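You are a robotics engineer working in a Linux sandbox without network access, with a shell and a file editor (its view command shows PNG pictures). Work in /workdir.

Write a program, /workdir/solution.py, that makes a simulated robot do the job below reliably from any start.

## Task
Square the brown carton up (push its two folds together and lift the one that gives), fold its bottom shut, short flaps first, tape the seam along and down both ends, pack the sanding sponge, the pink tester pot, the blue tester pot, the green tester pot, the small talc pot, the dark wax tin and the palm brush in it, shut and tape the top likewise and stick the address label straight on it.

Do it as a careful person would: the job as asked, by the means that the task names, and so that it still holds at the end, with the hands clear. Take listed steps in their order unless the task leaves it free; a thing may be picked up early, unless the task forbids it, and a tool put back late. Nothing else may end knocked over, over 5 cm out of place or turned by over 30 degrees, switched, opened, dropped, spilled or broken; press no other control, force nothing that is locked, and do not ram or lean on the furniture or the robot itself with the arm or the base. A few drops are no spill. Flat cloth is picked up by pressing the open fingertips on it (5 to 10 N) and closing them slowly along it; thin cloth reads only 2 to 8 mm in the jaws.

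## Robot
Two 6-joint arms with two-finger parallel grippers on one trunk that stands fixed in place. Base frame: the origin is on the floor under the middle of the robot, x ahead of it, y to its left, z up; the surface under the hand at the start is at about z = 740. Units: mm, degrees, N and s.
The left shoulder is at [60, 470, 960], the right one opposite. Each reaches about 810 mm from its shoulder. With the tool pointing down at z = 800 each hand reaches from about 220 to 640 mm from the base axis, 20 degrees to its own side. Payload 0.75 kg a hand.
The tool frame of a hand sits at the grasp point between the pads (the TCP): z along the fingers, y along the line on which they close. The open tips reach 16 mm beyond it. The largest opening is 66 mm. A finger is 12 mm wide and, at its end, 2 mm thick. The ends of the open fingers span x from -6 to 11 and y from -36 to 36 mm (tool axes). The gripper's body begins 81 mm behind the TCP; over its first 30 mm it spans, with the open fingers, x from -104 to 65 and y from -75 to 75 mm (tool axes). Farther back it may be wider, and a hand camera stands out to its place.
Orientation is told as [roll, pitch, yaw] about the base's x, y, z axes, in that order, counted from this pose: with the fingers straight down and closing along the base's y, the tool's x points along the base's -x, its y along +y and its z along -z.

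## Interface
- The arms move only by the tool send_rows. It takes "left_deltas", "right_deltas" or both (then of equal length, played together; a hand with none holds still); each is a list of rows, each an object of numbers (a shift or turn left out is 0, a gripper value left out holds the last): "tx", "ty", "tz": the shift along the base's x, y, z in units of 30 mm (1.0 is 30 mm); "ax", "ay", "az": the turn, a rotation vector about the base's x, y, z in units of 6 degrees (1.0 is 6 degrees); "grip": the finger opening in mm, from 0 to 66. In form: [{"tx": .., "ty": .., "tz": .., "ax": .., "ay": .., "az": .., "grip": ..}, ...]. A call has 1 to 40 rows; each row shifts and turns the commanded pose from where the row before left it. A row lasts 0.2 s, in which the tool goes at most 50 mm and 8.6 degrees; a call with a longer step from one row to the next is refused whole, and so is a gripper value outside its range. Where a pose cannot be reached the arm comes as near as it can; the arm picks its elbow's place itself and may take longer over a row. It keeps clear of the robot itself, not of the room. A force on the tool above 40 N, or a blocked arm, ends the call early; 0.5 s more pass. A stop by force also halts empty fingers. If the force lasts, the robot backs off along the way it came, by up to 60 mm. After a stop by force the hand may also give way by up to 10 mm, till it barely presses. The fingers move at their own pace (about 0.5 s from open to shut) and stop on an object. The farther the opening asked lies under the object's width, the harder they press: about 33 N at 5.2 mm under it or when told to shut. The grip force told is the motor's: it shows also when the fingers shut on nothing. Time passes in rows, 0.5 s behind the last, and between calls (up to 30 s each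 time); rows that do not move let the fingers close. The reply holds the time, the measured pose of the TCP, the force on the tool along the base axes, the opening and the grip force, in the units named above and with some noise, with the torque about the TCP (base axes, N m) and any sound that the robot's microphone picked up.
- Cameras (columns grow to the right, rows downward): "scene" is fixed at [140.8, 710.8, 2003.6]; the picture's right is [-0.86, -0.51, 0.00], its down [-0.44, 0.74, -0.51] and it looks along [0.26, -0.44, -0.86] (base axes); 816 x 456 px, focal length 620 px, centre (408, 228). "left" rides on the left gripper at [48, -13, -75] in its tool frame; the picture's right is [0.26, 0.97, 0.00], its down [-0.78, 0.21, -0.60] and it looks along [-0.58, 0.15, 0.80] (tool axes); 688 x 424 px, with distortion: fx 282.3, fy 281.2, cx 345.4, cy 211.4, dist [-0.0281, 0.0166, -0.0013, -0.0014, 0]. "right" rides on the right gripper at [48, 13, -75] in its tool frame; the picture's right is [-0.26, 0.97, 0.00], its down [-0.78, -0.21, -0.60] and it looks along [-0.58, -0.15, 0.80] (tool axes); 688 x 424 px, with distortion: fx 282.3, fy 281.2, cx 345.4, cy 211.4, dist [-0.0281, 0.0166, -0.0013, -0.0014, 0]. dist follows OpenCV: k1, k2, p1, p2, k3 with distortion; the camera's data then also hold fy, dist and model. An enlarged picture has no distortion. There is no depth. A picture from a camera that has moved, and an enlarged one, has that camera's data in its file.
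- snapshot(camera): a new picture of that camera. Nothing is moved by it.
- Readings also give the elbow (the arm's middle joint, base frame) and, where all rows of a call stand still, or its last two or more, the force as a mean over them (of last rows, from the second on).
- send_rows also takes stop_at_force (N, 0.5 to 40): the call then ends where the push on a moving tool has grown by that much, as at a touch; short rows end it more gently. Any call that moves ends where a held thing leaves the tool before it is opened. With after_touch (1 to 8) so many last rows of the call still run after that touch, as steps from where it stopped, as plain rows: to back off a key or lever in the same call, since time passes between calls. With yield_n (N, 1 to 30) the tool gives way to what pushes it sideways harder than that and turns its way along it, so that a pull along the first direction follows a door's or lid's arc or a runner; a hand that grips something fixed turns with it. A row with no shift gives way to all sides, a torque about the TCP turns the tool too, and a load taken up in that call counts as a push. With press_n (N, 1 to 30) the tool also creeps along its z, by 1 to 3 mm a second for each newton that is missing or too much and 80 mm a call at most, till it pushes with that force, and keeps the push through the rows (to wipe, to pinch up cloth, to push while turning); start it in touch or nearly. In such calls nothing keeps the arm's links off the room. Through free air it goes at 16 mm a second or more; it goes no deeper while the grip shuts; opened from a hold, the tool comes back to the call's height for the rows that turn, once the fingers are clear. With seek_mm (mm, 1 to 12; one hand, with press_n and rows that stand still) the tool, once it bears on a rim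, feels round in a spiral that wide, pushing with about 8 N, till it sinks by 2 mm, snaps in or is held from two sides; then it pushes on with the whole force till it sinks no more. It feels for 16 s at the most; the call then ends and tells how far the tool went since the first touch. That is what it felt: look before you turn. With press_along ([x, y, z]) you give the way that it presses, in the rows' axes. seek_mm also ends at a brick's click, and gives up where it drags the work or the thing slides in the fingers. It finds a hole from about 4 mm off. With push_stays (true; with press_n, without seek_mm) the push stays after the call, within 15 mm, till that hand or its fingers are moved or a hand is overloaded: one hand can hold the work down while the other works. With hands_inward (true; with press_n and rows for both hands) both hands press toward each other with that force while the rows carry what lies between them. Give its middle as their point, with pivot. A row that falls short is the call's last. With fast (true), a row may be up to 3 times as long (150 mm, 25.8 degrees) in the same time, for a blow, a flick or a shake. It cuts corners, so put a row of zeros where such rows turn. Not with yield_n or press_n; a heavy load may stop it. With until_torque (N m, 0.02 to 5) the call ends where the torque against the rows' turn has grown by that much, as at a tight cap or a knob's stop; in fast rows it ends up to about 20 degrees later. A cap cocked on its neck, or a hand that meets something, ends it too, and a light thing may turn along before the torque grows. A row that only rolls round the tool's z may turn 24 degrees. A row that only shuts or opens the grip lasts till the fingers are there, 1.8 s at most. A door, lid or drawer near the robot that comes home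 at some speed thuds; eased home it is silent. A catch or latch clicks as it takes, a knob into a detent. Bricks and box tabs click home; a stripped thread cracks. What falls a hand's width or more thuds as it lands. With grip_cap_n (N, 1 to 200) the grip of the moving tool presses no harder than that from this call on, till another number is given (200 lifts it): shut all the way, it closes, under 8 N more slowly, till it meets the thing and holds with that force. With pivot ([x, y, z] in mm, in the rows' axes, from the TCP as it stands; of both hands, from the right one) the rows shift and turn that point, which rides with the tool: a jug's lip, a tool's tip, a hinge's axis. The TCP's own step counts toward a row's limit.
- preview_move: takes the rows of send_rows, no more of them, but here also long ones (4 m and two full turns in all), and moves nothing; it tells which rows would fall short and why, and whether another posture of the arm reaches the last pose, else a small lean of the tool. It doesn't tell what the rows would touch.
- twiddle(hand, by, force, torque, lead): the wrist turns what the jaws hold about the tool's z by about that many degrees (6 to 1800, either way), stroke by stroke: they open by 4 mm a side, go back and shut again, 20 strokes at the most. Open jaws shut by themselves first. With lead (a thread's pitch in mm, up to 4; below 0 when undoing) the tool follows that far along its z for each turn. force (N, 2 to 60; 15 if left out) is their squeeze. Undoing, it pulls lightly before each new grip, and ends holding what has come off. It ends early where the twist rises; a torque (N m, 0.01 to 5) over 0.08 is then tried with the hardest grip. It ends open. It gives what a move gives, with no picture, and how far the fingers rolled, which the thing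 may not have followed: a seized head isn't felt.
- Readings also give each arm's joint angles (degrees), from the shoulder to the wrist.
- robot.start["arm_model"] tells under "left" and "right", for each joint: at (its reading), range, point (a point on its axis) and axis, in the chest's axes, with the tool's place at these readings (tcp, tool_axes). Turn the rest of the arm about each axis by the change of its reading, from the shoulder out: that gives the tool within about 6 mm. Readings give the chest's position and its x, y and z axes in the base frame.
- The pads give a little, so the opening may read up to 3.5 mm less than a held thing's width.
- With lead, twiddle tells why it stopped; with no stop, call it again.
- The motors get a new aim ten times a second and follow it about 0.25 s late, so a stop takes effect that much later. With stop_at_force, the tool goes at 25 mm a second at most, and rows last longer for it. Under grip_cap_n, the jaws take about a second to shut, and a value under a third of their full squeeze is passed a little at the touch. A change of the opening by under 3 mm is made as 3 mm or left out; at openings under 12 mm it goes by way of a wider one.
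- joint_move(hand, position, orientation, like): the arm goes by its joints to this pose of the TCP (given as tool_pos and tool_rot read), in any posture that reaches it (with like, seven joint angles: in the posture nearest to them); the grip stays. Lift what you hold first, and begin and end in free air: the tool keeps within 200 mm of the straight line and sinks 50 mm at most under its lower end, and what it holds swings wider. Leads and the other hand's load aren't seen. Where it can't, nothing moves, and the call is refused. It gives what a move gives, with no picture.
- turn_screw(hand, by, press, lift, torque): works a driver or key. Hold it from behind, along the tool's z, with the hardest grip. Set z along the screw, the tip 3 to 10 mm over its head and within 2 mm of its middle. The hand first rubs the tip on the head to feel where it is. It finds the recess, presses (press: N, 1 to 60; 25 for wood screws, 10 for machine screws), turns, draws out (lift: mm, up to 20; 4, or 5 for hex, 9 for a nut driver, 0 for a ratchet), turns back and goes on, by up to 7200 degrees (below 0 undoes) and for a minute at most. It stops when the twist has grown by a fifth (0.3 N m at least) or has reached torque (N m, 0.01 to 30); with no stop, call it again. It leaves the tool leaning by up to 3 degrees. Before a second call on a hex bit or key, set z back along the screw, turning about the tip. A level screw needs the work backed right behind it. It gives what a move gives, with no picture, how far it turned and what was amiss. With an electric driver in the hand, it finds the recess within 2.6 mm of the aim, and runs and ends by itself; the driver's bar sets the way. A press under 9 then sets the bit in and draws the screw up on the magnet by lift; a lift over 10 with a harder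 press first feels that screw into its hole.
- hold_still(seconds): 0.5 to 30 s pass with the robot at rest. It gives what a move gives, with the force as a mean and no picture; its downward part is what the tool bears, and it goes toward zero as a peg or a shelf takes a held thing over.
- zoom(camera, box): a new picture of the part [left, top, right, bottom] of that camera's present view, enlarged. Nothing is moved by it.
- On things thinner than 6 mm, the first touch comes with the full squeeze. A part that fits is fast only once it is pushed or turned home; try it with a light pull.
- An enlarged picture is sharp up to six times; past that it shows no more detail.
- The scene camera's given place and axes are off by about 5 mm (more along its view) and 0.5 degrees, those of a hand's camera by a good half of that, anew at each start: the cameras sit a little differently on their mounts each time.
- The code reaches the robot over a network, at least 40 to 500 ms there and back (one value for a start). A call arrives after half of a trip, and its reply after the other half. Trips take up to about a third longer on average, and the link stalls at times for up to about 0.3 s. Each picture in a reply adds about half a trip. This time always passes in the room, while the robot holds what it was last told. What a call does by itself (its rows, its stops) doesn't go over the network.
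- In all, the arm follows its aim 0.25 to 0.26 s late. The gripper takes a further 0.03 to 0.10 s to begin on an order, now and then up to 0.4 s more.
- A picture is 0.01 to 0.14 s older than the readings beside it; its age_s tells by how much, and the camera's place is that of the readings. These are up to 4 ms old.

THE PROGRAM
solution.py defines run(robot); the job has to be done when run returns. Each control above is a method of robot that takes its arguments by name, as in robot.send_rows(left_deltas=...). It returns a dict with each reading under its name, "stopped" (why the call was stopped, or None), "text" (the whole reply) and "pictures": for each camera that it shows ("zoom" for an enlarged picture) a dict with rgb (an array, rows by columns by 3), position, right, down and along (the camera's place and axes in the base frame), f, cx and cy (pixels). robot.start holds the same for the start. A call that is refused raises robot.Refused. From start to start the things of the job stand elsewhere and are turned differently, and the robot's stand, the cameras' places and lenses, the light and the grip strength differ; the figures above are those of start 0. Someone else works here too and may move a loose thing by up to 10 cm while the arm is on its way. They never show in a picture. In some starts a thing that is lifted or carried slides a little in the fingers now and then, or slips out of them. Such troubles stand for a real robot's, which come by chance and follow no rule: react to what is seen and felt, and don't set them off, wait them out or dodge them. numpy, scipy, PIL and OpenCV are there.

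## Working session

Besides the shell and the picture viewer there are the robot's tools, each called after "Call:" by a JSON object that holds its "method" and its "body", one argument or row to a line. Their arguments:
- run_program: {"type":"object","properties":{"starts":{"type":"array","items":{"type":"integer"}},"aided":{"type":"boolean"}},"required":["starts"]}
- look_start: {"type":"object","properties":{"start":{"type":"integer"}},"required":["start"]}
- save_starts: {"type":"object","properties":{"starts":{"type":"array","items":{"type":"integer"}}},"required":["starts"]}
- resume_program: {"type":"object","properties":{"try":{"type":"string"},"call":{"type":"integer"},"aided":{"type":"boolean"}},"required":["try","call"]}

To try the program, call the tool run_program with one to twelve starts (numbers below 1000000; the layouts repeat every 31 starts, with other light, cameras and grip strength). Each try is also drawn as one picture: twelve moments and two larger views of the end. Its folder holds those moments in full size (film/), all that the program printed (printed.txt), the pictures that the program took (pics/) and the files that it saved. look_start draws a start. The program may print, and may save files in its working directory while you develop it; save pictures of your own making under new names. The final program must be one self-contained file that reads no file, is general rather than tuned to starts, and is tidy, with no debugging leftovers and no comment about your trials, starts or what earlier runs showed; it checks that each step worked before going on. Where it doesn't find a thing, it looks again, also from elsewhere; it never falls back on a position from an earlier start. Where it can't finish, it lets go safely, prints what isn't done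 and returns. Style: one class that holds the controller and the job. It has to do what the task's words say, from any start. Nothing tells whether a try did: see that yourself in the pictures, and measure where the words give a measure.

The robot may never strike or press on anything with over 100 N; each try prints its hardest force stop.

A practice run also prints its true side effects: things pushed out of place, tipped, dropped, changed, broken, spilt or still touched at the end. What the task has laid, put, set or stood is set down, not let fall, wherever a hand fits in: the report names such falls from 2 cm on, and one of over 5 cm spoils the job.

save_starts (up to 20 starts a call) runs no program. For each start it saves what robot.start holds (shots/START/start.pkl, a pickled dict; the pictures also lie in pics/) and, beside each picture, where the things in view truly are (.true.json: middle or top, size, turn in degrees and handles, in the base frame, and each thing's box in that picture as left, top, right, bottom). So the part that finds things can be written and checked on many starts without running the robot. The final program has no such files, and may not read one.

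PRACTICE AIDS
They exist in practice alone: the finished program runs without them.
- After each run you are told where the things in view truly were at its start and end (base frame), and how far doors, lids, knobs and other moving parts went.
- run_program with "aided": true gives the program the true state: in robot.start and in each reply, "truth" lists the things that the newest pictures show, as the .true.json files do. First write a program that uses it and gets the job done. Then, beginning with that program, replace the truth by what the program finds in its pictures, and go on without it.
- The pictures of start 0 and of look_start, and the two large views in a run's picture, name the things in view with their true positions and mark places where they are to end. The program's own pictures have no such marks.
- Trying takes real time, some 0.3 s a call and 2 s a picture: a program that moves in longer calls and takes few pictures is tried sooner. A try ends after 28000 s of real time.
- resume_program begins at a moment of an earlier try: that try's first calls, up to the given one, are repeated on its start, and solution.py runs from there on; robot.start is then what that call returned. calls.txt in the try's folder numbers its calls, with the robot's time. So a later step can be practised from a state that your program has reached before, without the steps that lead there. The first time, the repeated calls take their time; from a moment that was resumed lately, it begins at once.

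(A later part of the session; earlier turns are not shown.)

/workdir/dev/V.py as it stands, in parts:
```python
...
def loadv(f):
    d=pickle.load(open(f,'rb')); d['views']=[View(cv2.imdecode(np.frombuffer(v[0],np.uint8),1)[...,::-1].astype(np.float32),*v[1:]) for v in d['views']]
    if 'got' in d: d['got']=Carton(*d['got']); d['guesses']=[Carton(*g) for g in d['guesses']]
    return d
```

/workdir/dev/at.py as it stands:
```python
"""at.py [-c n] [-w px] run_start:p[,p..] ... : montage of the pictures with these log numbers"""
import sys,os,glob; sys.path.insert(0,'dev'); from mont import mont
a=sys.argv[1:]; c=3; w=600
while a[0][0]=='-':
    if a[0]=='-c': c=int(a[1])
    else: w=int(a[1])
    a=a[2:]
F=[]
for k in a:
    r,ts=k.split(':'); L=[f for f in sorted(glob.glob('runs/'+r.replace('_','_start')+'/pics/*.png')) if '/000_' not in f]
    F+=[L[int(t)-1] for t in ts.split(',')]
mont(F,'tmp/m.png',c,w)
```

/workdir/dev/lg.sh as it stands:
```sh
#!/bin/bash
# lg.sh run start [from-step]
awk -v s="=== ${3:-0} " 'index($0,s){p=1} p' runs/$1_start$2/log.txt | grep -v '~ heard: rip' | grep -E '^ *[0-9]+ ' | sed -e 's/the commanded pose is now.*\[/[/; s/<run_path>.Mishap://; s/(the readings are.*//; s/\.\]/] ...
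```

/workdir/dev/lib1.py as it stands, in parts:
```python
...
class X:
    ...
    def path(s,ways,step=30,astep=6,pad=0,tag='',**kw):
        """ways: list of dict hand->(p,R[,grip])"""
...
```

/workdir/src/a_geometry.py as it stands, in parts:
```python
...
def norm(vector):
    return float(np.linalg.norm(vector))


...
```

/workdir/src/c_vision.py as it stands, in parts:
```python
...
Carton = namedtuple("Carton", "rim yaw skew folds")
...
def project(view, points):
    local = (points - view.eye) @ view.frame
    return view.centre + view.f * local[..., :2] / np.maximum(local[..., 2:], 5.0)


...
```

```bash
cd /workdir && grep -n -B7 -A22 -m1 "take_gun" runs/080_start13/trace.txt | cut -c1-150; grep -n -B2 -A9 -m1 "take_gun" runs/080_start19/trace.txt | cut -c1-150; grep -rhoi "[^\"]*short[^\"]*" runs/0[0-6]*/printed.txt | grep -v -i flap | head -5 | cut -c1-400
```

```text
100-166 347 shut_long_flap/fold_long_flap:1448 n11 | l [406 51 965] e[2 1 2] F[-6 15 -3] g3 
101-167 350 fold_long_flap/grip:885 n3 | l [409 53 964] e[5 3 1] F[2 -6 3] g28 
102-168 351 shut_long_flap/fold_long_flap:1450 n4 | l [401 35 992] e[8 4 -5] F[3 -0 -5] g28 
103-169 354 shut_long_flap/fold_long_flap:1451 n13 | l [375 -3 940] e[4 4 0] F[4 -4 13] g28 
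104-170 357 shut_long_flap/fold_long_flap:1452 n9 | l [374 -4 940] e[3 4 0] F[1 -2 29] g28 | r [422 -56 938] e[2 -3 -1] F[-2 -3 4] g0 
105-171 358 shut_long_flap/fold_long_flap:1453 n4 | r [426 -103 1017] e[0 -0 -2] F[-0 0 -4] g0 
106-173 362 tour/swing:942 n12 | r [330 -180 1078] e[-1 -1 4] F[7 5 4] g66 
107:176 369 take_gun/swing:942 n27 | r [433 -247 870] e[1 -1 3] F[0 1 4] g46 
108-179 375 tour/swing:942 n23 | r [403 -232 1042] e[-1 0 1] F[1 0 -5] g66 
109-181 380 tour/swing:942 n19 | r [458 -389 948] e[1 -0 1] F[1 -0 3] g66 
110-184 387 take_gun/swing:942 n33 | r [432 -243 870] e[1 1 4] F[6 7 -4] g46 
111-187 393 tour/swing:942 n23 | r [403 -230 1042] e[-0 2 2] F[0 1 -6] g66 
112-189 398 tour/swing:942 n19 | r [458 -389 949] e[1 1 2] F[2 0 4] g66 
113-192 406 take_gun/swing:942 n33 | r [433 -244 869] e[2 -0 3] F[7 6 -4] g46 
114-195 412 tour/swing:942 n23 | r [403 -230 1042] e[-1 2 2] F[-0 0 -5] g66 
115-197 416 tour/swing:942 n19 | r [458 -389 948] e[1 1 1] F[1 -1 4] g66 
116-200 420 take_gun/take_gun:1506 n19 | r [446 -291 843] e[8 -47 54] F[-6 -3 2] g66 
117-201 421 take_gun/settle:871 n6 | r [447 -289 842] e[9 -45 53] F[-7 -3 2] g66 
118-202 422 take_gun/settle:871 n6 | r [447 -290 841] e[10 -47 52] F[-4 -1 3] g66 
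119-203 424 take_gun/take_gun:1508 n5 | r [482 -289 801] e[8 -45 50] F[-6 -2 5] g66 
120-204 425 take_gun/settle:871 n5 | r [482 -288 798] e[9 -45 47] F[-6 -3 3] g66 
121-205 426 take_gun/settle:871 n5 | r [484 -288 797] e[11 -44 46] F[-5 -4 4] g66 
122-206 427 take_gun/take_gun:1510 n2 | r [485 -287 789] e[9 -44 45] F[-5 -2 5] g66 
123-207 428 take_gun/grip:885 n3 | r [486 -286 790] e[10 -43 46] F[-5 -2 4] g0 
124-209 431 <lambda>/grip:885 n3 | l [371 -7 940] e[-1 -1 -0] F[0 2 24] g50 | r [486 -286 790] e[-0 0 -0] F[-2 -0 -1] g24 
125-210 434 let_go/<lambda>:1897 n9 | l [357 -1 980] e[-2 -3 -2] F[1 -1 -4] g52 | r [462 -344 865] e[7 -44 46] F[8 0 -6] g24 
126-211 436 let_go/<lambda>:1898 n9 | l [357  -1 1039] e[-2 -2 -1] F[-6 12 -7] g52 | r [460 -349 1090] e[5 -48 50] F[3 -0 -4] g24 
127-212 444 tour/swing:942 n36 | l [423 214 1001] e[-3 -1 8] F[2 -0 2] g66 | r [339 -233 1121] e[9 -54 47] F[7 4 4] g66 
128-216 447 tour/swing:942 n2 | l [423 214 1000] e[-3 -1 8] F[4 -0 1] g66 | r [338 -234 1121] e[8 -55 47] F[7 4 3] g66 
129-219 451 tour/swing:942 n15 | l [327 117 1078] e[-2 -1 4] F[7 -5 3] g66 | r [428 -329 1029] e[2 -54 37] F[-8 0 -1] g66 
134-202 463 shut_long_flap/fold_long_flap:1453 n4 | r [399 -105 1018] e[3 -2 -2] F[2 1 -4] g0 
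135-204 466 tour/swing:942 n10 | r [423 -229 1057] e[2 -2 -1] F[12 2 -1] g66 
136:207 476 take_gun/swing:942 n35 | r [283 -289 869] e[-0 2 3] F[1 4 -4] g46 
137-210 478 take_gun/take_gun:1506 n4 | r [288 -289 821] e[-2 2 32] F[-0 1 4] g46 
138-211 479 take_gun/settle:871 n1 | r [287 -289 821] e[-2 2 32] F[0 1 4] g46 
139-212 480 take_gun/settle:871 n1 | r [287 -289 821] e[-2 2 32] F[0 2 3] g46 
140-213 481 take_gun/take_gun:1508 n5 | r [288 -290 820] e[-37 -1 69] F[-1 0 3] g46 
141-214 482 take_gun/settle:871 n2 | r [288 -290 820] e[-37 -1 69] F[-1 1 3] g46 
142-215 483 take_gun/settle:871 n2 | r [288 -290 820] e[-37 -1 69] F[-1 -1 3] g46 
143-216 484 take_gun/take_gun:1510 n2 | r [288 -290 820] e[-40 -1 76] F[-1 -0 4] g46 
144-217 486 take_gun/grip:885 n3 | r [288 -291 819] e[-40 -1 75] F[-0 -1 2] g0 
145-219 489 <lambda>/grip:885 n3 | l [348 -3 943] e[-0 -0 2] F[0 -2 4] g51 | r [288 -291 819] e[0 0 0] F[0 -2 2] g24 
left hand would fall short: row 1 (row 1: joint 2 at its end (1 is at the shoulder); short by 50.0 mm and 0.0 degrees; no clear posture reaches the last pose from here; it does with the tool turned by [-1.0, -30.0, 2.0] degrees about the base axes) ['stopped', 'text', 'left hand would fall short', 'pictures']
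 >> short [368.  39. 798.] yaw -91 V+ tilt 0 th 88 ft1 bt-0 lt-22 rb90 rt-24 
```

```bash
cd /workdir && grep -l "snap" runs/0[3-7]*/printed.txt runs/0[3-7]*/log.txt 2>/dev/null | tail -22 | tr '\n' ' '; python3 dev/at.py -c 4 -w 480 080_start9:67,68,69 080_start3:77,78,79 080_start0:82,83
```

```text
runs/051_start9/printed.txt runs/052_start9/printed.txt runs/055_start9/printed.txt runs/058_start9/printed.txt runs/059_start9/printed.txt runs/060_start9/printed.txt runs/061_start9/printed.txt runs/062_start9/printed.txt runs/074_start9/printed.txt runs/079_start0/log.txt Traceback (most recent call last):
  File "/workdir/dev/at.py", line 11, in <module>
    F+=[L[int(t)-1] for t in ts.split(',')]
        ~^^^^^^^^^^
IndexError: list index out of range
```

View /workdir/tmp/m.png

```text
The path /workdir/tmp/m.png does not exist. Please provide a valid path.
```

```bash
cd /workdir && cat dev/at.py; ls runs/080_start9/pics | head -5; ls runs/080_start9/pics | wc -l;  ls runs/080_start9/pics | tail -3; ls runs/080_start0/pics | wc -l; grep -B8 -A3 snap runs/074_start9/printed.txt | cut -c1-200 | tail -24; grep -B6 -A3 snap runs/079_start0/log.txt | cut -c1-130 | head -30
```

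```text
"""at.py [-c n] [-w px] run_start:p[,p..] ... : montage of the pictures with these log numbers"""
import sys,os,glob; sys.path.insert(0,'dev'); from mont import mont
a=sys.argv[1:]; c=3; w=600
while a[0][0]=='-':
    if a[0]=='-c': c=int(a[1])
    else: w=int(a[1])
    a=a[2:]
F=[]
for k in a:
    r,ts=k.split(':'); L=[f for f in sorted(glob.glob('runs/'+r.replace('_','_start')+'/pics/*.png')) if '/000_' not in f]
    F+=[L[int(t)-1] for t in ts.split(',')]
mont(F,'tmp/m.png',c,w)
000_left.json
000_left.png
000_right.json
000_right.png
000_scene.json
240
451_zoom.png
452_zoom.json
452_zoom.png
402
  !! limit right [ 90.4  61.9  17.  -59.   88.1  16.6]
past [-144.  -33.]
  !! limit right [ 91.2  64.4  17.  -60.4  87.9  18.2]
past [-149.  -18.]
  !! limit right [ 91.5  64.9  17.  -61.   88.1  18.3]
  ~ 876.7 heard: rip
below [-132.  -22.]
  !! limit right [ 91.8  67.   17.  -63.5  88.2  18.1]
  ~ 879.8 heard: rip, snap, rip
  !! limit right [ 91.8  71.2  17.  -63.7  86.3  21.9]
  ~ 881.0 heard: rip
down t 881.0 roller [-132.2   -1.7  -77.3] err [ 6.8  4.5 -0.1] F [ 3. -8. -4.] c [-133.6   52.3   -0.3] [426. -28. 797.] 90 90 90 90
  ~ 882.4 heard: rip
  !! stopped 882.4 stopped in row 3 (right hand): the force on the tool passed its limit at 40 N (the readings are from after the
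off t 882.4 roller [-143.6  -12.1 -107. ] err [0. 0. 0.] F [ 13. -14.  -2.] c [-136.9   57.3   -0.5] [426. -28. 797.] 90 90 90 90
  ~ 891.5 heard: snap
whole False ['rip', 'rip', 'rip', 'rip', 'rip', 'rip', 'rip', 'rip', 'rip', 'rip', 'rip', 'rip', 'snap', 'rip', 'rip', 'rip', 'snap']
 >> taped [468. -68. 797.] yaw -37 V+ tilt 0 th 88 fb90 ft90 bb90 bt90 lt97 rb90 rt92 gun [464.0, -236.0, 1031.0] y-44.0 t90
 >> end [478. -46. 797.] yaw -26 V+ tilt 0 th 88 fb90 ft90 bb90 bt90 lt97 rb90 rt92 gun [483.0, -246.0, 769.0] y1.0 t0
 >> pinched [481. -59. 797.] yaw -25 V+ tilt 0 th 88 fb90 ft90 bb90 bt90 lt97 rb90 rt92 gun [483.0, -246.0, 769.0] y1.0 t0
 445  -95 roller [-98.  -6.   7.] err [-3. -6. -6.] F [  8. -11.  -1.]
 445   ~ heard: rip
 450  past roller [-138.    2.   14.] err [2. 2. 1.] F [-1.  2.  0.]
 454  below roller [-124.    2.  -11.] err [11.  2.  1.] F [-3. -1. -2.] p73 c [ -6. -10.  -0.] tilt 0 [418. -52. 881.] yaw -34 V-
 459  down roller [-125.    3.  -60.] err [11.  3.  3.] F [-5.  1.  0.] p74 c [-5. -9. -1.] tilt 0 [418. -52. 881.] yaw -34 V- til
 468  off roller [-167.   -2.   40.] err [ 4. -2. -5.] F [ 0.  0. -9.] p75 c [ -3. -11.  -1.] tilt 0 [418. -52. 881.] yaw -34 V- t
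 475   ~ heard: snap
 492 taped True ['rip', 'rip', 'rip', 'rip', 'rip', 'rip', 'rip', 'rip', 'rip', 'rip', 'rip', 'snap']
 498  find v16 [420. -52.] -34 sk 89 [85. 88. 82. 84.] sh 0.52 | [418. -51. 881.] yaw -34 V- tilt 0 th 88 fb90 bb90 lb90 rb92
 498 === 5 turn the carton over: call 239 real 604 cpu 19
 507  approach v17 [419. -53.] -35 sk 89 [85. 88. 82. 84.] sh 0.38 | [418. -52. 881.] yaw -34 V- tilt 0 th 88 fb90 bb90 lb90 rb92
```

```bash
cd /workdir && for r in 051 052 055 058 059 060 061 062; do echo "## $r"; grep -B4 -A2 snap runs/${r}_start9/printed.txt | grep -v 'heard: rip$' | cut -c1-170 | tail -9; done; python3 dev/at.py -c 3 -w 640 080_9:68,69 080_3:78,79 080_0:82,83
```

```text
## 051
top t 236.0 roller [87.1 -0.9 10.7] err [ 1.9 -1.1 -1.3] F [ 5.7 14.3 12. ] c [-140.5   50.9    1. ] [425.   3. 881.] 90 90
--
down t 268.2 roller [-132.7   -1.6  -82. ] err [ 13.    4.9 -17.9] F [-10.8  16.2  -5.7] c [-135.8   54.4   -0. ] [432.  -0. 881.] 90 90
(0, -68, 40) t 270.9 roller [-128.1   -0.4  -78.4] err [ 15.9   5.7 -14.2] F [-12.1  19.8  -3.3] c [-136.8   54.9   -0.1] [439.  -5. 881.] 90 90
(-2, -68, 30) t 273.3 roller [-128.2   -1.9  -77.7] err [ 16.4   3.9 -12.9] F [-9.5 15.2 -3. ] c [-138.1   56.1   -0.2] [450. -13. 881.] 90 90
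(-6, -68, 20) t 275.8 roller [-130.4   -0.2  -77.2] err [ 17.3   4.2 -11.3] F [-6.1 14.1 -3.1] c [-138.5   55.7   -0.6] [463. -21. 881.] 90 90
  ~ 278.3 heard: snap
(-10, -68, 10) t 278.3 roller [-137.9    0.6  -76.6] err [13.5  3.3 -9.2] F [-5.4 18.1 -0.1] c [-140.    55.5    0.1] [474. -28. 881.] 90 90
(-12, -80, 10) t 280.1 roller [-141.1    1.6  -83.8] err [13.7  2.9 -4.1] F [-2.6  9.2  0.2] c [-140.4   55.4    0.1] [477. -30. 881.] 90 90
## 052
('corner', np.float64(-135.52436103164405), np.float64(-0.7634834345404897)) t 257.9 roller [-136.2   -3.3    5.2] err [-9.2 -3.3 -7.3] F [  9. -14.  -8.] c [-135.8   55.
below t 261.6 roller [-139.4    2.7  -19. ] err [-3.9  2.7  6.7] F [-6.  1.  0.] c [-135.6   54.8   -0.7] [428. -34. 881.] 89 89
down t 264.0 roller [-138.7    2.4  -46.9] err [-3.1  2.4  7.9] F [-5. -0. -0.] c [-136.5   55.1   -0.3] [428. -34. 881.] 89 89
  ~ 266.5 heard: snap
42 t 266.5 roller [-138.6    2.5  -53.7] err [-3.1  2.5  1.1] F [-14.  16.  -4.] c [-137.    56.    -0.1] [428. -34. 881.] 89 89
34 t 268.8 roller [-141.7    2.2  -52.1] err [-3.1  2.2  2.7] F [-7.  9. -7.] c [-137.3   55.6   -0.2] [428. -34. 881.] 89 89
## 055
edge t 233.4 [120.  -1.  16.]
on t 234.6 [125.  -7.   6.]
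on t 235.7 [130. -13.  -5.]
50 t 238.3 roller [ 92.5 -17.9 -10.2] err [ 42.5 -17.9 -22.7] F [12. 17.  1.] c [-139.    55.9   -0.4] [406. -23. 880.] 87 85
  ~ 255.8 heard: snap
-95 t 255.8 [-105.   -6.   -0.]
-171.71051451829672 -4.010712535195012
## 058
0 t 227.4 [121.   2.   5.]
on t 230.1 [127. -14. -24.]
50 t 233.2 roller [ 86.1 -17.1  -9.9] err [ 36.1 -17.1 -22.4] F [11. 17. -0.] c [-140.3   55.3    0.7] [399. -19. 880.] 87 85
  ~ 250.7 heard: snap
-95 t 250.7 [-103.   -7.    4.]
-99 t 251.5 [-107.   -6.    6.]
## 059
  ~ 234.3 heard: snap, rip
on t 234.3 [63. -1. 16.]
--
48 t 277.1 [-139.   -1.  -71.]
44 t 278.8 [-144.   -1.  -71.]
40 t 280.4 [-147.   -1.  -69.]
36 t 282.1 [-152.   -1.  -67.]
  ~ 284.5 heard: snap
off t 284.5 roller [-188.9   -3.3   49.9] err [ 3.4 -3.3 -0.1] F [ 0. -2. -8.] c [-137.5   53.4   -1.8] [424. -26. 881.] 89 89
## 060
corner [-131.   14.] [-140.    9.]
below [-135.    8.]
down t 271.8 roller [-146.    13.6   -6.3] err [-10.9  13.6  53.8] F [-15.   5.  16.] c [-137.7   57.6    2.5] [427. -30. 881.] 87 87
  ~ 279.6 heard: snap
off t 279.6 roller [-180.     0.5   55.2] err [5.1 0.5 5.2] F [ 0.  2. -8.] c [-143.    55.7    5.2] [427. -30. 881.] 87 87
True ['rip', 'rip', 'rip', 'rip', 'rip', 'rip', 'rip', 'rip', 'rip', 'rip', 'snap']
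## 061
corner [-169.    8.] [-169.    8.]
past [-185.   -6.]
below [-145.   -4.]
down t 280.2 roller [-145.     3.   -53.9] err [30.5  3.  12.6] F [-1.  0. -1.] c [-135.4   54.7    0.6] [426. -31. 881.] 90 90
  ~ 288.3 heard: snap
off t 288.3 roller [-222.5    1.3   58.2] err [3.  1.3 8.2] F [ 1. -2. -9.] c [-140.9   56.3    1. ] [427. -31. 881.] 90 90
True ['rip', 'rip', 'rip', 'rip', 'rip', 'rip', 'rip', 'rip', 'rip', 'snap']
## 062
past [-164.   -3.]
below [-142.  -10.]
down t 279.2 roller [-142.4    3.8  -58.6] err [11.9  3.8  8.6] F [-4. -0.  1.] c [-135.2   54.9   -1. ] [427. -31. 881.] 90 90
  ~ 287.1 heard: snap
off t 287.1 roller [-200.9    1.4   51.2] err [3.4 1.4 1.2] F [-2.  4. -8.] c [-139.9   54.8    0.7] [427. -31. 881.] 90 90
True ['rip', 'rip', 'rip', 'rip', 'rip', 'rip', 'rip', 'rip', 'rip', 'rip', 'rip', 'snap']
```

View /workdir/tmp/m.png

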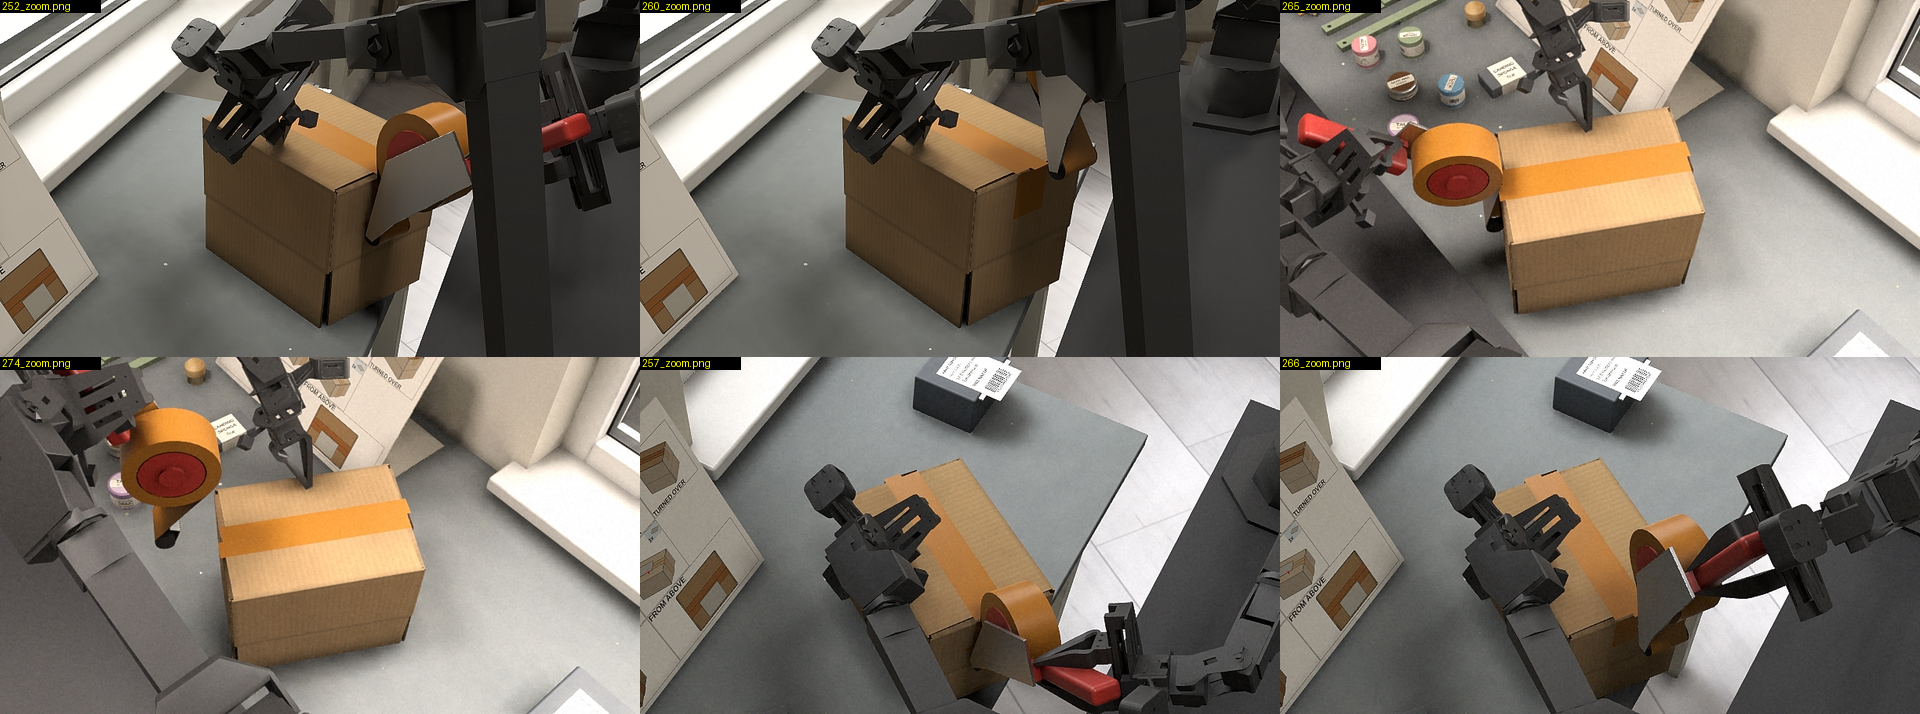

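```bash
cd /workdir && cat dev/V.py | head -40; python3 - <<'E'
import sys; sys.path.insert(0,'dev')
from V import *
from PIL import Image
tiles=[]
for r,v in (('9','012'),('3','012'),('11','019'),('1','017'),('15','019'),('0','014')):
    d=loadv(f'runs/080_start{r}/v{v}_find.pkl'); views=d['views'] if isinstance(d,dict) else d[0]
    got=Carton(*(d['got'] if isinstance(d,dict) else d[1]['got']))
    for w in views[-3:]:
        c=project(w,got.rim-[0,0,30]); h=w.f*190/np.linalg.norm(got.rim-w.eye)
        im=Image.fromarray(w.rgb.clip(0,255).astype(np.uint8)).crop((int(c[0]-h),int(c[1]-h*.8),int(c[0]+h),int(c[1]+h*.8))).resize((320,256),Image.LANCZOS); tiles.append(im)
M=Image.new('RGB',(320*6,256*3))
for k,t in enumerate(tiles): M.paste(t,(320*(k%6),256*(k//6)))
M.save('tmp/m.png')
E
```

```text
import glob,pickle,sys,json,time
exec(''.join(open(f).read() for f in sorted(glob.glob('src/[a-l]_*.py'))))
np.set_printoptions(precision=2,suppress=True,linewidth=200)
def draw(s,reach=3,scale=1):
    im=s.view.rgb.clip(0,255).astype(np.uint8).copy(); p=outline(s.view,s.solids)
    if len(p):
        for q in outline_pixels(s,p): cv2.circle(im,tuple(int(round(a)) for a in q),1,(255,0,0),-1)
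        p,seen=find_edges(s,reach)
        if len(p):
            q=outline_pixels(s,p); q=q+p[:,3:]*(seen-(q*p[:,3:]).sum(1))[:,None]
            for a in q: cv2.circle(im,tuple(int(round(b)) for b in a),1,(0,255,0),-1)
    return im
def mont(ims,c=4,w=460,fn='tmp/m.png'):
    h=int(w*ims[0].shape[0]/ims[0].shape[1]); ims=[cv2.resize(i,(w,h),interpolation=cv2.INTER_AREA) for i in ims]
    while len(ims)%c: ims.append(ims[0]*0)
    cv2.imwrite(fn,np.vstack([np.hstack(ims[i:i+c]) for i in range(0,len(ims),c)])[...,::-1])
def truth(s):
    T={}
    for f in glob.glob(f'shots/{s}/pics/*.true.json'):
        for t in json.load(open(f))['things']: T[t['name']]=t
    return T
def flat_truth(T):
    i=T['brown carton inside']; u,v=level_axes(i['yaw']); c=np.array(i['top'])+49.5*v+85*u; return np.array([c[0],c[1],i['yaw']])
import os; os.path.exists('tmp/m.png') and os.remove('tmp/m.png')
def load(run,S):
    d=pickle.load(open(glob.glob(f'runs/{run}_start{S}/d.pkl')[0],'rb'))
    for k in('shots','more'): d[k]=[Shot(c,View(v[0].astype(np.float32),*v[1:]),a) for c,v,a in d[k]]
    d['views']=[corrected(s,d['errors'][s.camera]) for s in d['shots']+d['more']]
    return d
def blotted(d):
    return [v if s.camera=='scene' else corrected(s._replace(view=blot_fingers(s.view,*forward(s.camera,s.angles),66)),d['errors'][s.camera]) for s,v in zip(d['shots']+d['more'],d['views'])]
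exec(open('dev/aid.py').read().split('import base64')[0].split('np.set_print')[0]+'cs=cos_sin\n'+'def truebox'+open('dev/aid.py').read().split('def truebox')[1].split('import base64')[0])
def loadv(f):
    d=pickle.load(open(f,'rb')); d['views']=[View(cv2.imdecode(np.frombuffer(v[0],np.uint8),1)[...,::-1].astype(np.float32),*v[1:]) for v in d['views']]
    if 'got' in d: d['got']=Carton(*d['got']); d['guesses']=[Carton(*g) for g in d['guesses']]
    return d
```

View /workdir/tmp/m.png

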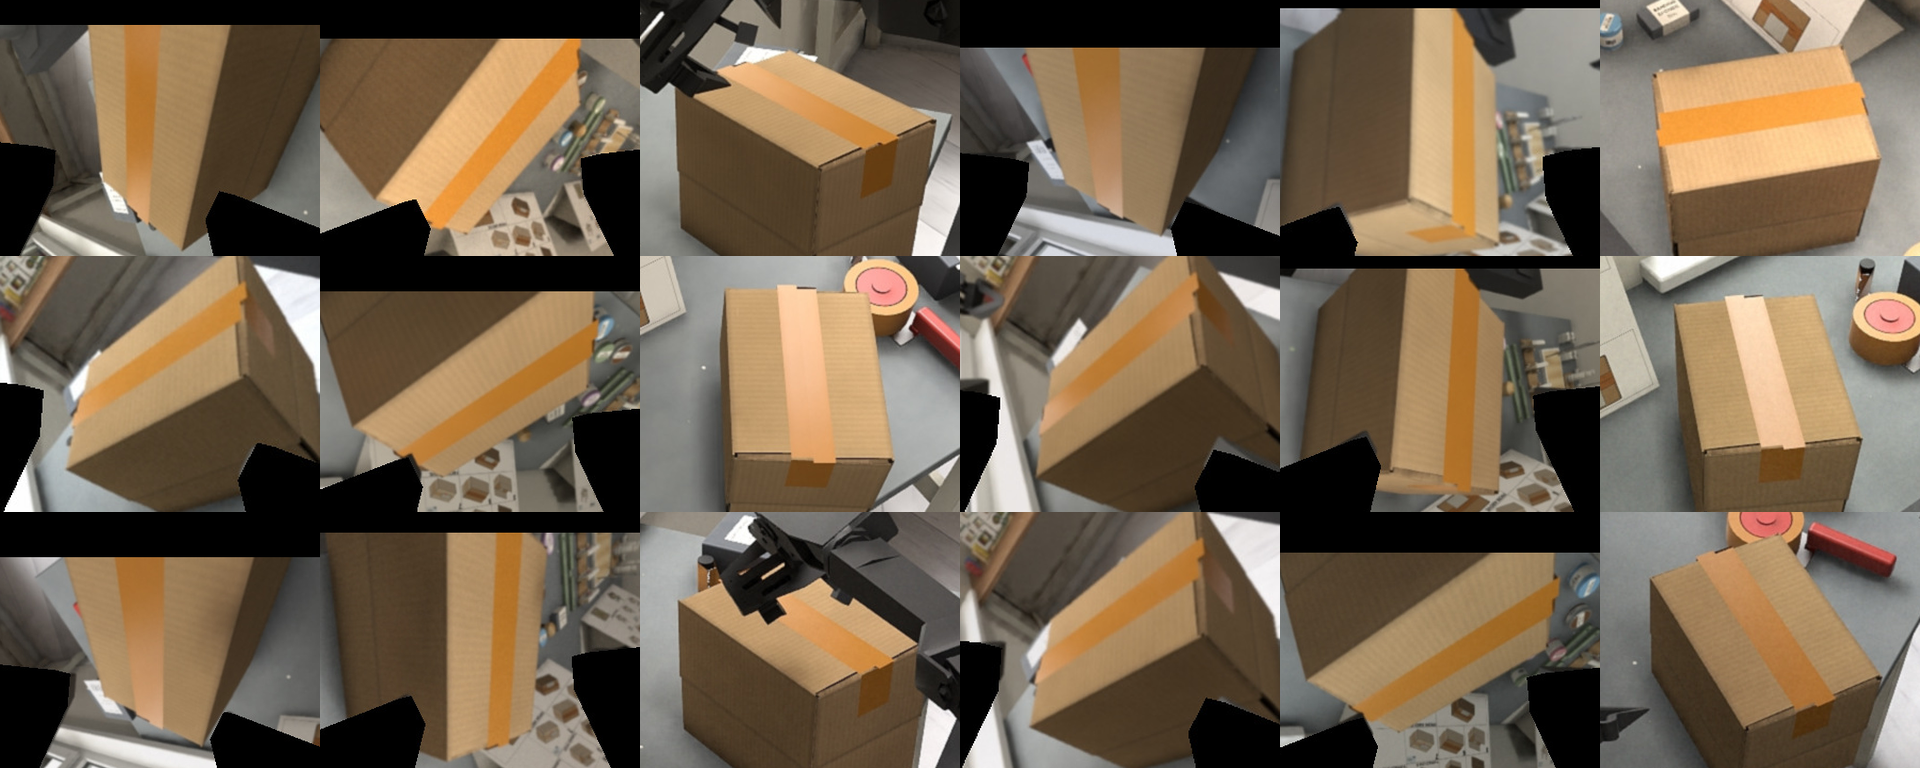

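```bash
cd /workdir && dev/lg.sh 080 0 5 | cut -c1-175 | grep -v -E ' (find|approach) v' | tail -42; for s in 11 1 15; do echo "### $s"; dev/lg.sh 080 $s 1 | grep -B4 -A1 -m1 'LET GO' | cut -c1-170; done; grep -B3 -A2 -m2 stopped runs/080_start11/trace.txt | cut -c1-210;  grep -B4 -A2 -m2 stopped runs/080_start1/trace.txt | cut -c1-210
```

```text
 966 === 6 spread the top's flaps: call 492 real 1518 cpu 33
 977 pinched l [430 137 900] err [0 -1 -1] F [-7 6 1] gap 2.5 r [343 -98 897] err [-0 -1 -4] F [3 6 0] gap 2.5
1013 === 7 pack the sanding sponge: call 514 real 1588 cpu 34
1021 sanding sponge [510 229] -36 sc 0.97 err [2 -1] -39.0
1029 sanding sponge l [491 244 853] err [0 1 -3] F [1 -1 -6] gap 37.1
1047 placed l [364 -74 763] err [0 1 -0] F [-7 10 2] gap 37.1
1054 in p169: sanding(90,-39,760 t0 y176.0)
1054 === 8 pack the pink tester pot: call 535 real 1642 cpu 34
1060 pink tester pot [478 457] 0 sc 0.91 err [4 2] 
1069 pink tester pot l [477 459 876] err [-1 2 1] F [1 0 -6] gap 41.8
1084 placed l [331 2 777] err [-0 1 -2] F [6 -5 4] gap 41.4
1090 in p173: sanding(95,-37,760 t0 y176.0) pink(19,-59,765 t0)
1090 === 9 pack the blue tester pot: call 557 real 1693 cpu 35
1095 blue tester pot [386 315] 0 sc 0.40 err [-8 2] 
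1109 blue tester pot [396 313] 0 sc 0.81 err [2 0] 
1115 blue tester pot [400 315] 0 sc 0.88 err [6 2] 
1124 blue tester pot l [402 317 876] err [2 3 1] F [0 0 -6] gap 42.5
1137 placed l [425 -13 778] err [0 -0 0] F [-7 8 2] gap 42.5
1144 in p181: sanding(92,-38,760 t0 y176.0) pink(16,-59,765 t0) blue(16,48,767 t6)
1144 === 10 pack the green tester pot: call 588 real 1763 cpu 35
1150 green tester pot [586 427] 0 sc 0.83 err [3 -1] 
1159 green tester pot l [585 427 870] err [-1 0 -5] F [1 1 -6] gap 41.8
1173 placed l [379 -8 774] err [1 -1 2] F [-8 11 7] gap 41.8
1179 in p185: sanding(95,-38,760 t0 y176.0) pink(17,-59,765 t0) blue(19,58,767 t6) green(24,-1,768 t7)
1179 === 11 pack the small talc pot: call 609 real 1807 cpu 36
1185 small talc pot [494 343] 0 sc 0.86 err [4 0] 
1192 small talc pot l [494 344 872] err [1 1 -3] F [1 -2 -6] gap 50.4
1206 placed l [357 37 776] err [0 0 1] F [-6 8 2] gap 50.4
1212 in p189: sanding(95,-38,760 t0 y176.0) pink(19,-61,765 t0) blue(20,58,767 t6) green(25,-1,768 t7) small(-17,-29,768 t5)
1212 === 12 pack the dark wax tin: call 629 real 1850 cpu 37
1217 dark wax tin [390 427] 0 sc 0.75 err [6 0] 
1225 dark wax tin l [391 427 857] err [1 1 0] F [1 0 -8] gap 52.6
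1242 placed l [428 -76 773] err [8 1 8] F [-8 12 8] gap 52.6
1249 in p193: sanding(96,-36,760 t0 y179.0) pink(18,-56,766 t0) blue(24,64,767 t6) green(22,10,767 t6) small(-16,-21,768 t5) dark(86,58,760 t0)
1249 === 13 pack the palm brush: call 650 real 1900 cpu 37
1257 palm brush [436 259] 0 sc 0.80 err [-5 3] 
1266 palm brush l [418 248 873] err [1 -0 -1] F [0 1 -5] gap 0.0
1274 palm brush [440 243] 0 sc 0.72 err [-1 0] 
1274 >> trouble p198 [384 9 798] yaw -97 V+ tilt 0 th 88 ft-19 bt-16 lt-23 rt-23
1274 !! LET GO the palm brush is not in the hand ['pack', 'pick', 'check_held']
1280 st
1280 END real 1937.48
### 11
 302 approach v9 [367 16] -81 sk 78 [11 17 -1 -1] sh 0.42 | [365 16 881] yaw -81 V- tilt 0 th 78 lb13 rb16
 309 !! stopped stopped in row 30 (left hand): the force on the tool passed its limit at 40 N 
 316 !! stopped stopped in row 7 (left hand): the force on the tool passed its limit at 40 N 
 318 >> trouble p54 [370 8 879] yaw -79 V- tilt 1 th 90 lb108 rb146
 318 !! LET GO stopped in row 7 (left hand): the force on the tool passed its limit at 40 N 
 330 find v10 [365 -10] -76 sk 88 [13 14 -4 -4] sh 0.47 | [362 -9 881] yaw -75 V- tilt 0 th 88 fb-4 bb-4 lb63 rb85
### 1
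 339 tape gun [566 -421] 3 sc 0.39 err [6 0] 2.0
 339 !! stopped stopped in row 4 (right hand): the force on the tool passed its limit at 42 N 
 342 !! stopped stopped in row 5 (right hand): the force on the tool passed its limit at 46 N 
 344 >> trouble p66 [383 -53 881] yaw -29 V- tilt 0 th 88 fb90 bb90 lb92
 344 !! LET GO stopped in row 5 (right hand): the force on the tool passed its limit at 46 N 
 358 find v13 [387 -54] -29 sk 89 [77 75 88 93] sh 0.27 | [387 -53 881] yaw -29 V- tilt 0 th 88 fb53 bb53 lb92 rb91
### 15
 160 ~ heard: thud
 172 >> over p33 [434 -7 747] yaw -79 N+ tilt 0 th 2 
 185 find v4 [433 -6] -80 sk 2 sh 0.44 | [434 -6 747] yaw -79 N+ tilt 0 th 2 
 185 >> trouble p37 [434 -6 747] yaw -79 N+ tilt 0 th 2 
 185 !! LET GO the carton has not stayed square ['square_up']
 195 find v5 [433 -6] -80 sk 2 sh 0.45 | [434 -6 747] yaw -79 N+ tilt 0 th 2 
82 178 push_folds/push_folds:1244 n4 | l [387 180 757] e[0 -4 3] F[2 -1 4] g0 | r [399 -262 756] e[2 1 2] F[2 1 3] g0 
83 179 push_folds/settle:871 n1 | l [387 184 755] e[1 0 1] F[2 -1 3] g0 | r [397 -262 754] e[-1 1 -0] F[-1 -0 2] g0 
84 180 push_folds/push_folds:1246 n4 | l [387 184 741] e[0 0 0] F[1 -2 4] g0 | r [394 -264 742] e[-3 -1 1] F[-5 -3 15] g0 
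85 182 push_folds/push_folds:1254 n13 | l [387 184 740] e[-0 15 0] F[1 1 6] g0 | r [396 -262 743] e[-1 -15  3] F[2 0 1] g0 stopped in row 6 (right hand): the force on the tool passed 
86 188 push_folds/push_folds:1254 n25 | l [383 164 740] e[-3 -5 0] F[-2 5 3] g0 | r [399 -260 743] e[3 -14  3] F[-12 -20 20] g1 
87 192 push_folds/push_folds:1258 n15 | l [387 169 740] e[0 -0 0] F[-3 23 4] g0 | r [398 -249 775] e[2 -5 5] F[-1 -23 -4] g0 
--
110 244 pinch_flaps/grip:885 n3 | l [322 56 834] e[2 1 -0] F[0 -3 0] g2 | r [333 -187 834] e[1 2 -1] F[-2 -6 4] g2 
111 250 <module>/stand:1323 n27 | l [388 157 1002] e[-4 -2 -1] F[-13  5 -4] g2 | r [389 -116 999] e[-3 3 -4] F[-16 -8 -4] g2 
112 251 stand/settle:871 n1 | l [391 157 1003] e[0 -1 0] F[-14  5 -5] g2 | r [391 -117 1002] e[-0 1 -1] F[-5 -0 -4] g2 
113 253 stand/lower_carton:1343 n16 | l [392 157 1001] e[0 -2 58] F[3 -1 -0] g2 | r [391 -117 996] e[0 2 53] F[-0 1 -3] g2 stopped in row 2 (right hand): the force on the tool changed
114 254 stand/grip:885 n3 | l [391 157 1003] e[-1 -0 1] F[4 -2 2] g31 | r [391 -117 999] e[-1 0 3] F[-4 -2 -3] g30 
115 257 <module>/stand:1328 n10 | l [390 151 1048] e[-1 -0 5] F[10 -7 4] g40 | r [391 -111 1049] e[-1 1 6] F[11 11 5] g40 
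51 108 approach/swing:942 n18 | l [385 135 813] e[2 -2 3] F[2 -2 2] g0 | r [393 -308 813] e[1 2 3] F[2 1 4] g0 
55 110 push_folds/push_folds:1244 n4 | l [385 135 757] e[2 -2 3] F[2 -1 3] g0 | r [393 -308 758] e[1 2 4] F[2 2 4] g0 
56 111 push_folds/settle:871 n1 | l [384 136 754] e[1 -1 0] F[0 -2 2] g0 | r [392 -308 754] e[0 2 0] F[2 2 4] g0 
57 113 push_folds/push_folds:1246 n4 | l [383 138 742] e[-1 1 1] F[-1 1 7] g0 | r [393 -309 741] e[1 1 -0] F[1 0 7] g0 
58 115 push_folds/push_folds:1254 n13 | l [382 137 741] e[-2 15 1] F[-0 -0 1] g0 | r [393 -309 741] e[1 -15  1] F[-0 -0 6] g0 stopped in row 8 (left hand): the force on the tool passed i
59 119 push_folds/push_folds:1254 n19 | l [389 128 741] e[6 7 1] F[-5 14 9] g0 | r [390 -294 741] e[-2 0 1] F[-3 -7 4] g0 
60 123 push_folds/push_folds:1258 n15 | l [390 127 741] e[7 5 1] F[-0 24 3] g0 | r [392 -291 774] e[1 0 4] F[-0 -22 -5] g0 
--
83 170 pinch_flaps/grip:885 n3 | l [305  7 833] e[-0 -2 -2] F[-0 3 2] g2 | r [322 -235 836] e[0 0 1] F[0 0 0] g2 
84 176 <module>/stand:1323 n27 | l [372 155 1001] e[-3 -4 -2] F[-15  4 -4] g2 | r [374 -118 1001] e[-1 1 -2] F[-17 -7 -4] g3 
85 177 stand/settle:871 n1 | l [374 157 1002] e[-1 -2 -1] F[-15  5 -4] g2 | r [375 -117 999] e[0 1 -4] F[20 14 2] g3 
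86 178 stand/settle:871 n1 | r [375 -118 1003] e[-0 0 -0] F[16 12 -1] g3 
87 180 stand/lower_carton:1343 n16 | l [375 156 984] e[-0 -3 41] F[-5 1 -1] g2 | r [375 -120 983] e[0 -2 40] F[-5 -2 -2] g3 stopped in row 8 (left hand): the force on the tool changed 
88 182 stand/grip:885 n3 | l [374 155 984] e[-0 -0 0] F[-1 0 0] g30 | r [375 -120 983] e[-0 0 -0] F[9 5 2] g30 
89 185 <module>/stand:1328 n11 | l [375 152 1048] e[0 1 6] F[10 -10  5] g40 | r [373 -109 1051] e[-2 3 8] F[11 12 5] g40 
```

```bash
cd /workdir && for s in 0 4 6 19 9 13 3 11 1 15; do echo -n "$s: "; grep -E '^ *[0-9]+ === [1-4] ' runs/080_start$s/log.txt | awk '{printf "%s ", $1}'; grep -h 'stopped' runs/080_start$s/trace.txt | awk '{printf "%s@%s ", $3,$2}'; grep -c '!! route' runs/080_start$s/log.txt; done; for s in 0 4 6 19 9 13 3 11 1 15; do dev/lg.sh 080 $s 1 | awk '/=== 2/{exit} p{print} /--- push/{p=1}' | grep -E ' (10|50|over) p|find' | sed -E 's/.*(>> [a-z0-9]+|find).*tilt ([0-9]+) th ([0-9]+).*/\1:\3/' | tr '\n' ' '; echo; done
```

```text
0: 80 158 192 228 stand/lower_carton:1343@183 seal/tape:1609@636 tape/bear:880@803 <module>/turn_over:1646@898 <module>/turn_over:1646@902 <lambda>/lower_carton:1343@904 0
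4: 105 243 281 320 push_folds/push_folds:1254@199 stand/lower_carton:1343@272 shut_long_flap/press_long_fla:1464@649 0
6: 92 210 249 290 push_folds/push_folds:1254@166 stand/lower_carton:1343@239 0
19: 105 282 319 358 push_folds/push_folds:1254@238 stand/lower_carton:1343@309 0
9: 75 186 217 251 push_folds/push_folds:1254@144 stand/lower_carton:1343@209 shut_long_flap/press_long_fla:1464@647 0
13: 89 188 220 256 stand/lower_carton:1343@211 0
3: 90 207 240 278 stand/lower_carton:1343@231 <lambda>/grip:885@854 0
11: 84 228 259 296 push_folds/push_folds:1254@182 stand/lower_carton:1343@253 seal/tuck_short_fla:1392@316 seal/tuck_short_fla:1392@318 0
1: 78 156 190 227 push_folds/push_folds:1254@115 stand/lower_carton:1343@180 take_gun/take_gun:1506@342 take_gun/take_gun:1506@344 0
15: 96 275 311 351 push_folds/push_folds:1258@146 stand/lower_carton:1343@301 shut_long_flap/press_long_fla:1464@652 seal/tape:1609@806 seal/tape:1609@971 0
>> 10:13 >> 50:51 >> over:135 find:89 
>> 10:14 >> 50:48 >> over:135 find:85 
>> 10:14 >> 50:53 >> over:135 find:86 
>> 10:14 >> 50:50 >> over:135 find:85 
>> 10:13 >> 50:50 >> over:135 find:85 
>> 10:13 >> 50:51 >> over:135 find:87 
>> 10:2 >> 50:2 >> over:134 find:84 
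>> 10:13 >> 50:50 >> over:135 find:85 
>> 10:13 >> 50:52 >> over:135 find:85 
>> 10:2 >> 50:2 >> over:2 find:2 find:2 find:2 >> 10:14 >> 50:51 >> over:135 find:88 
```

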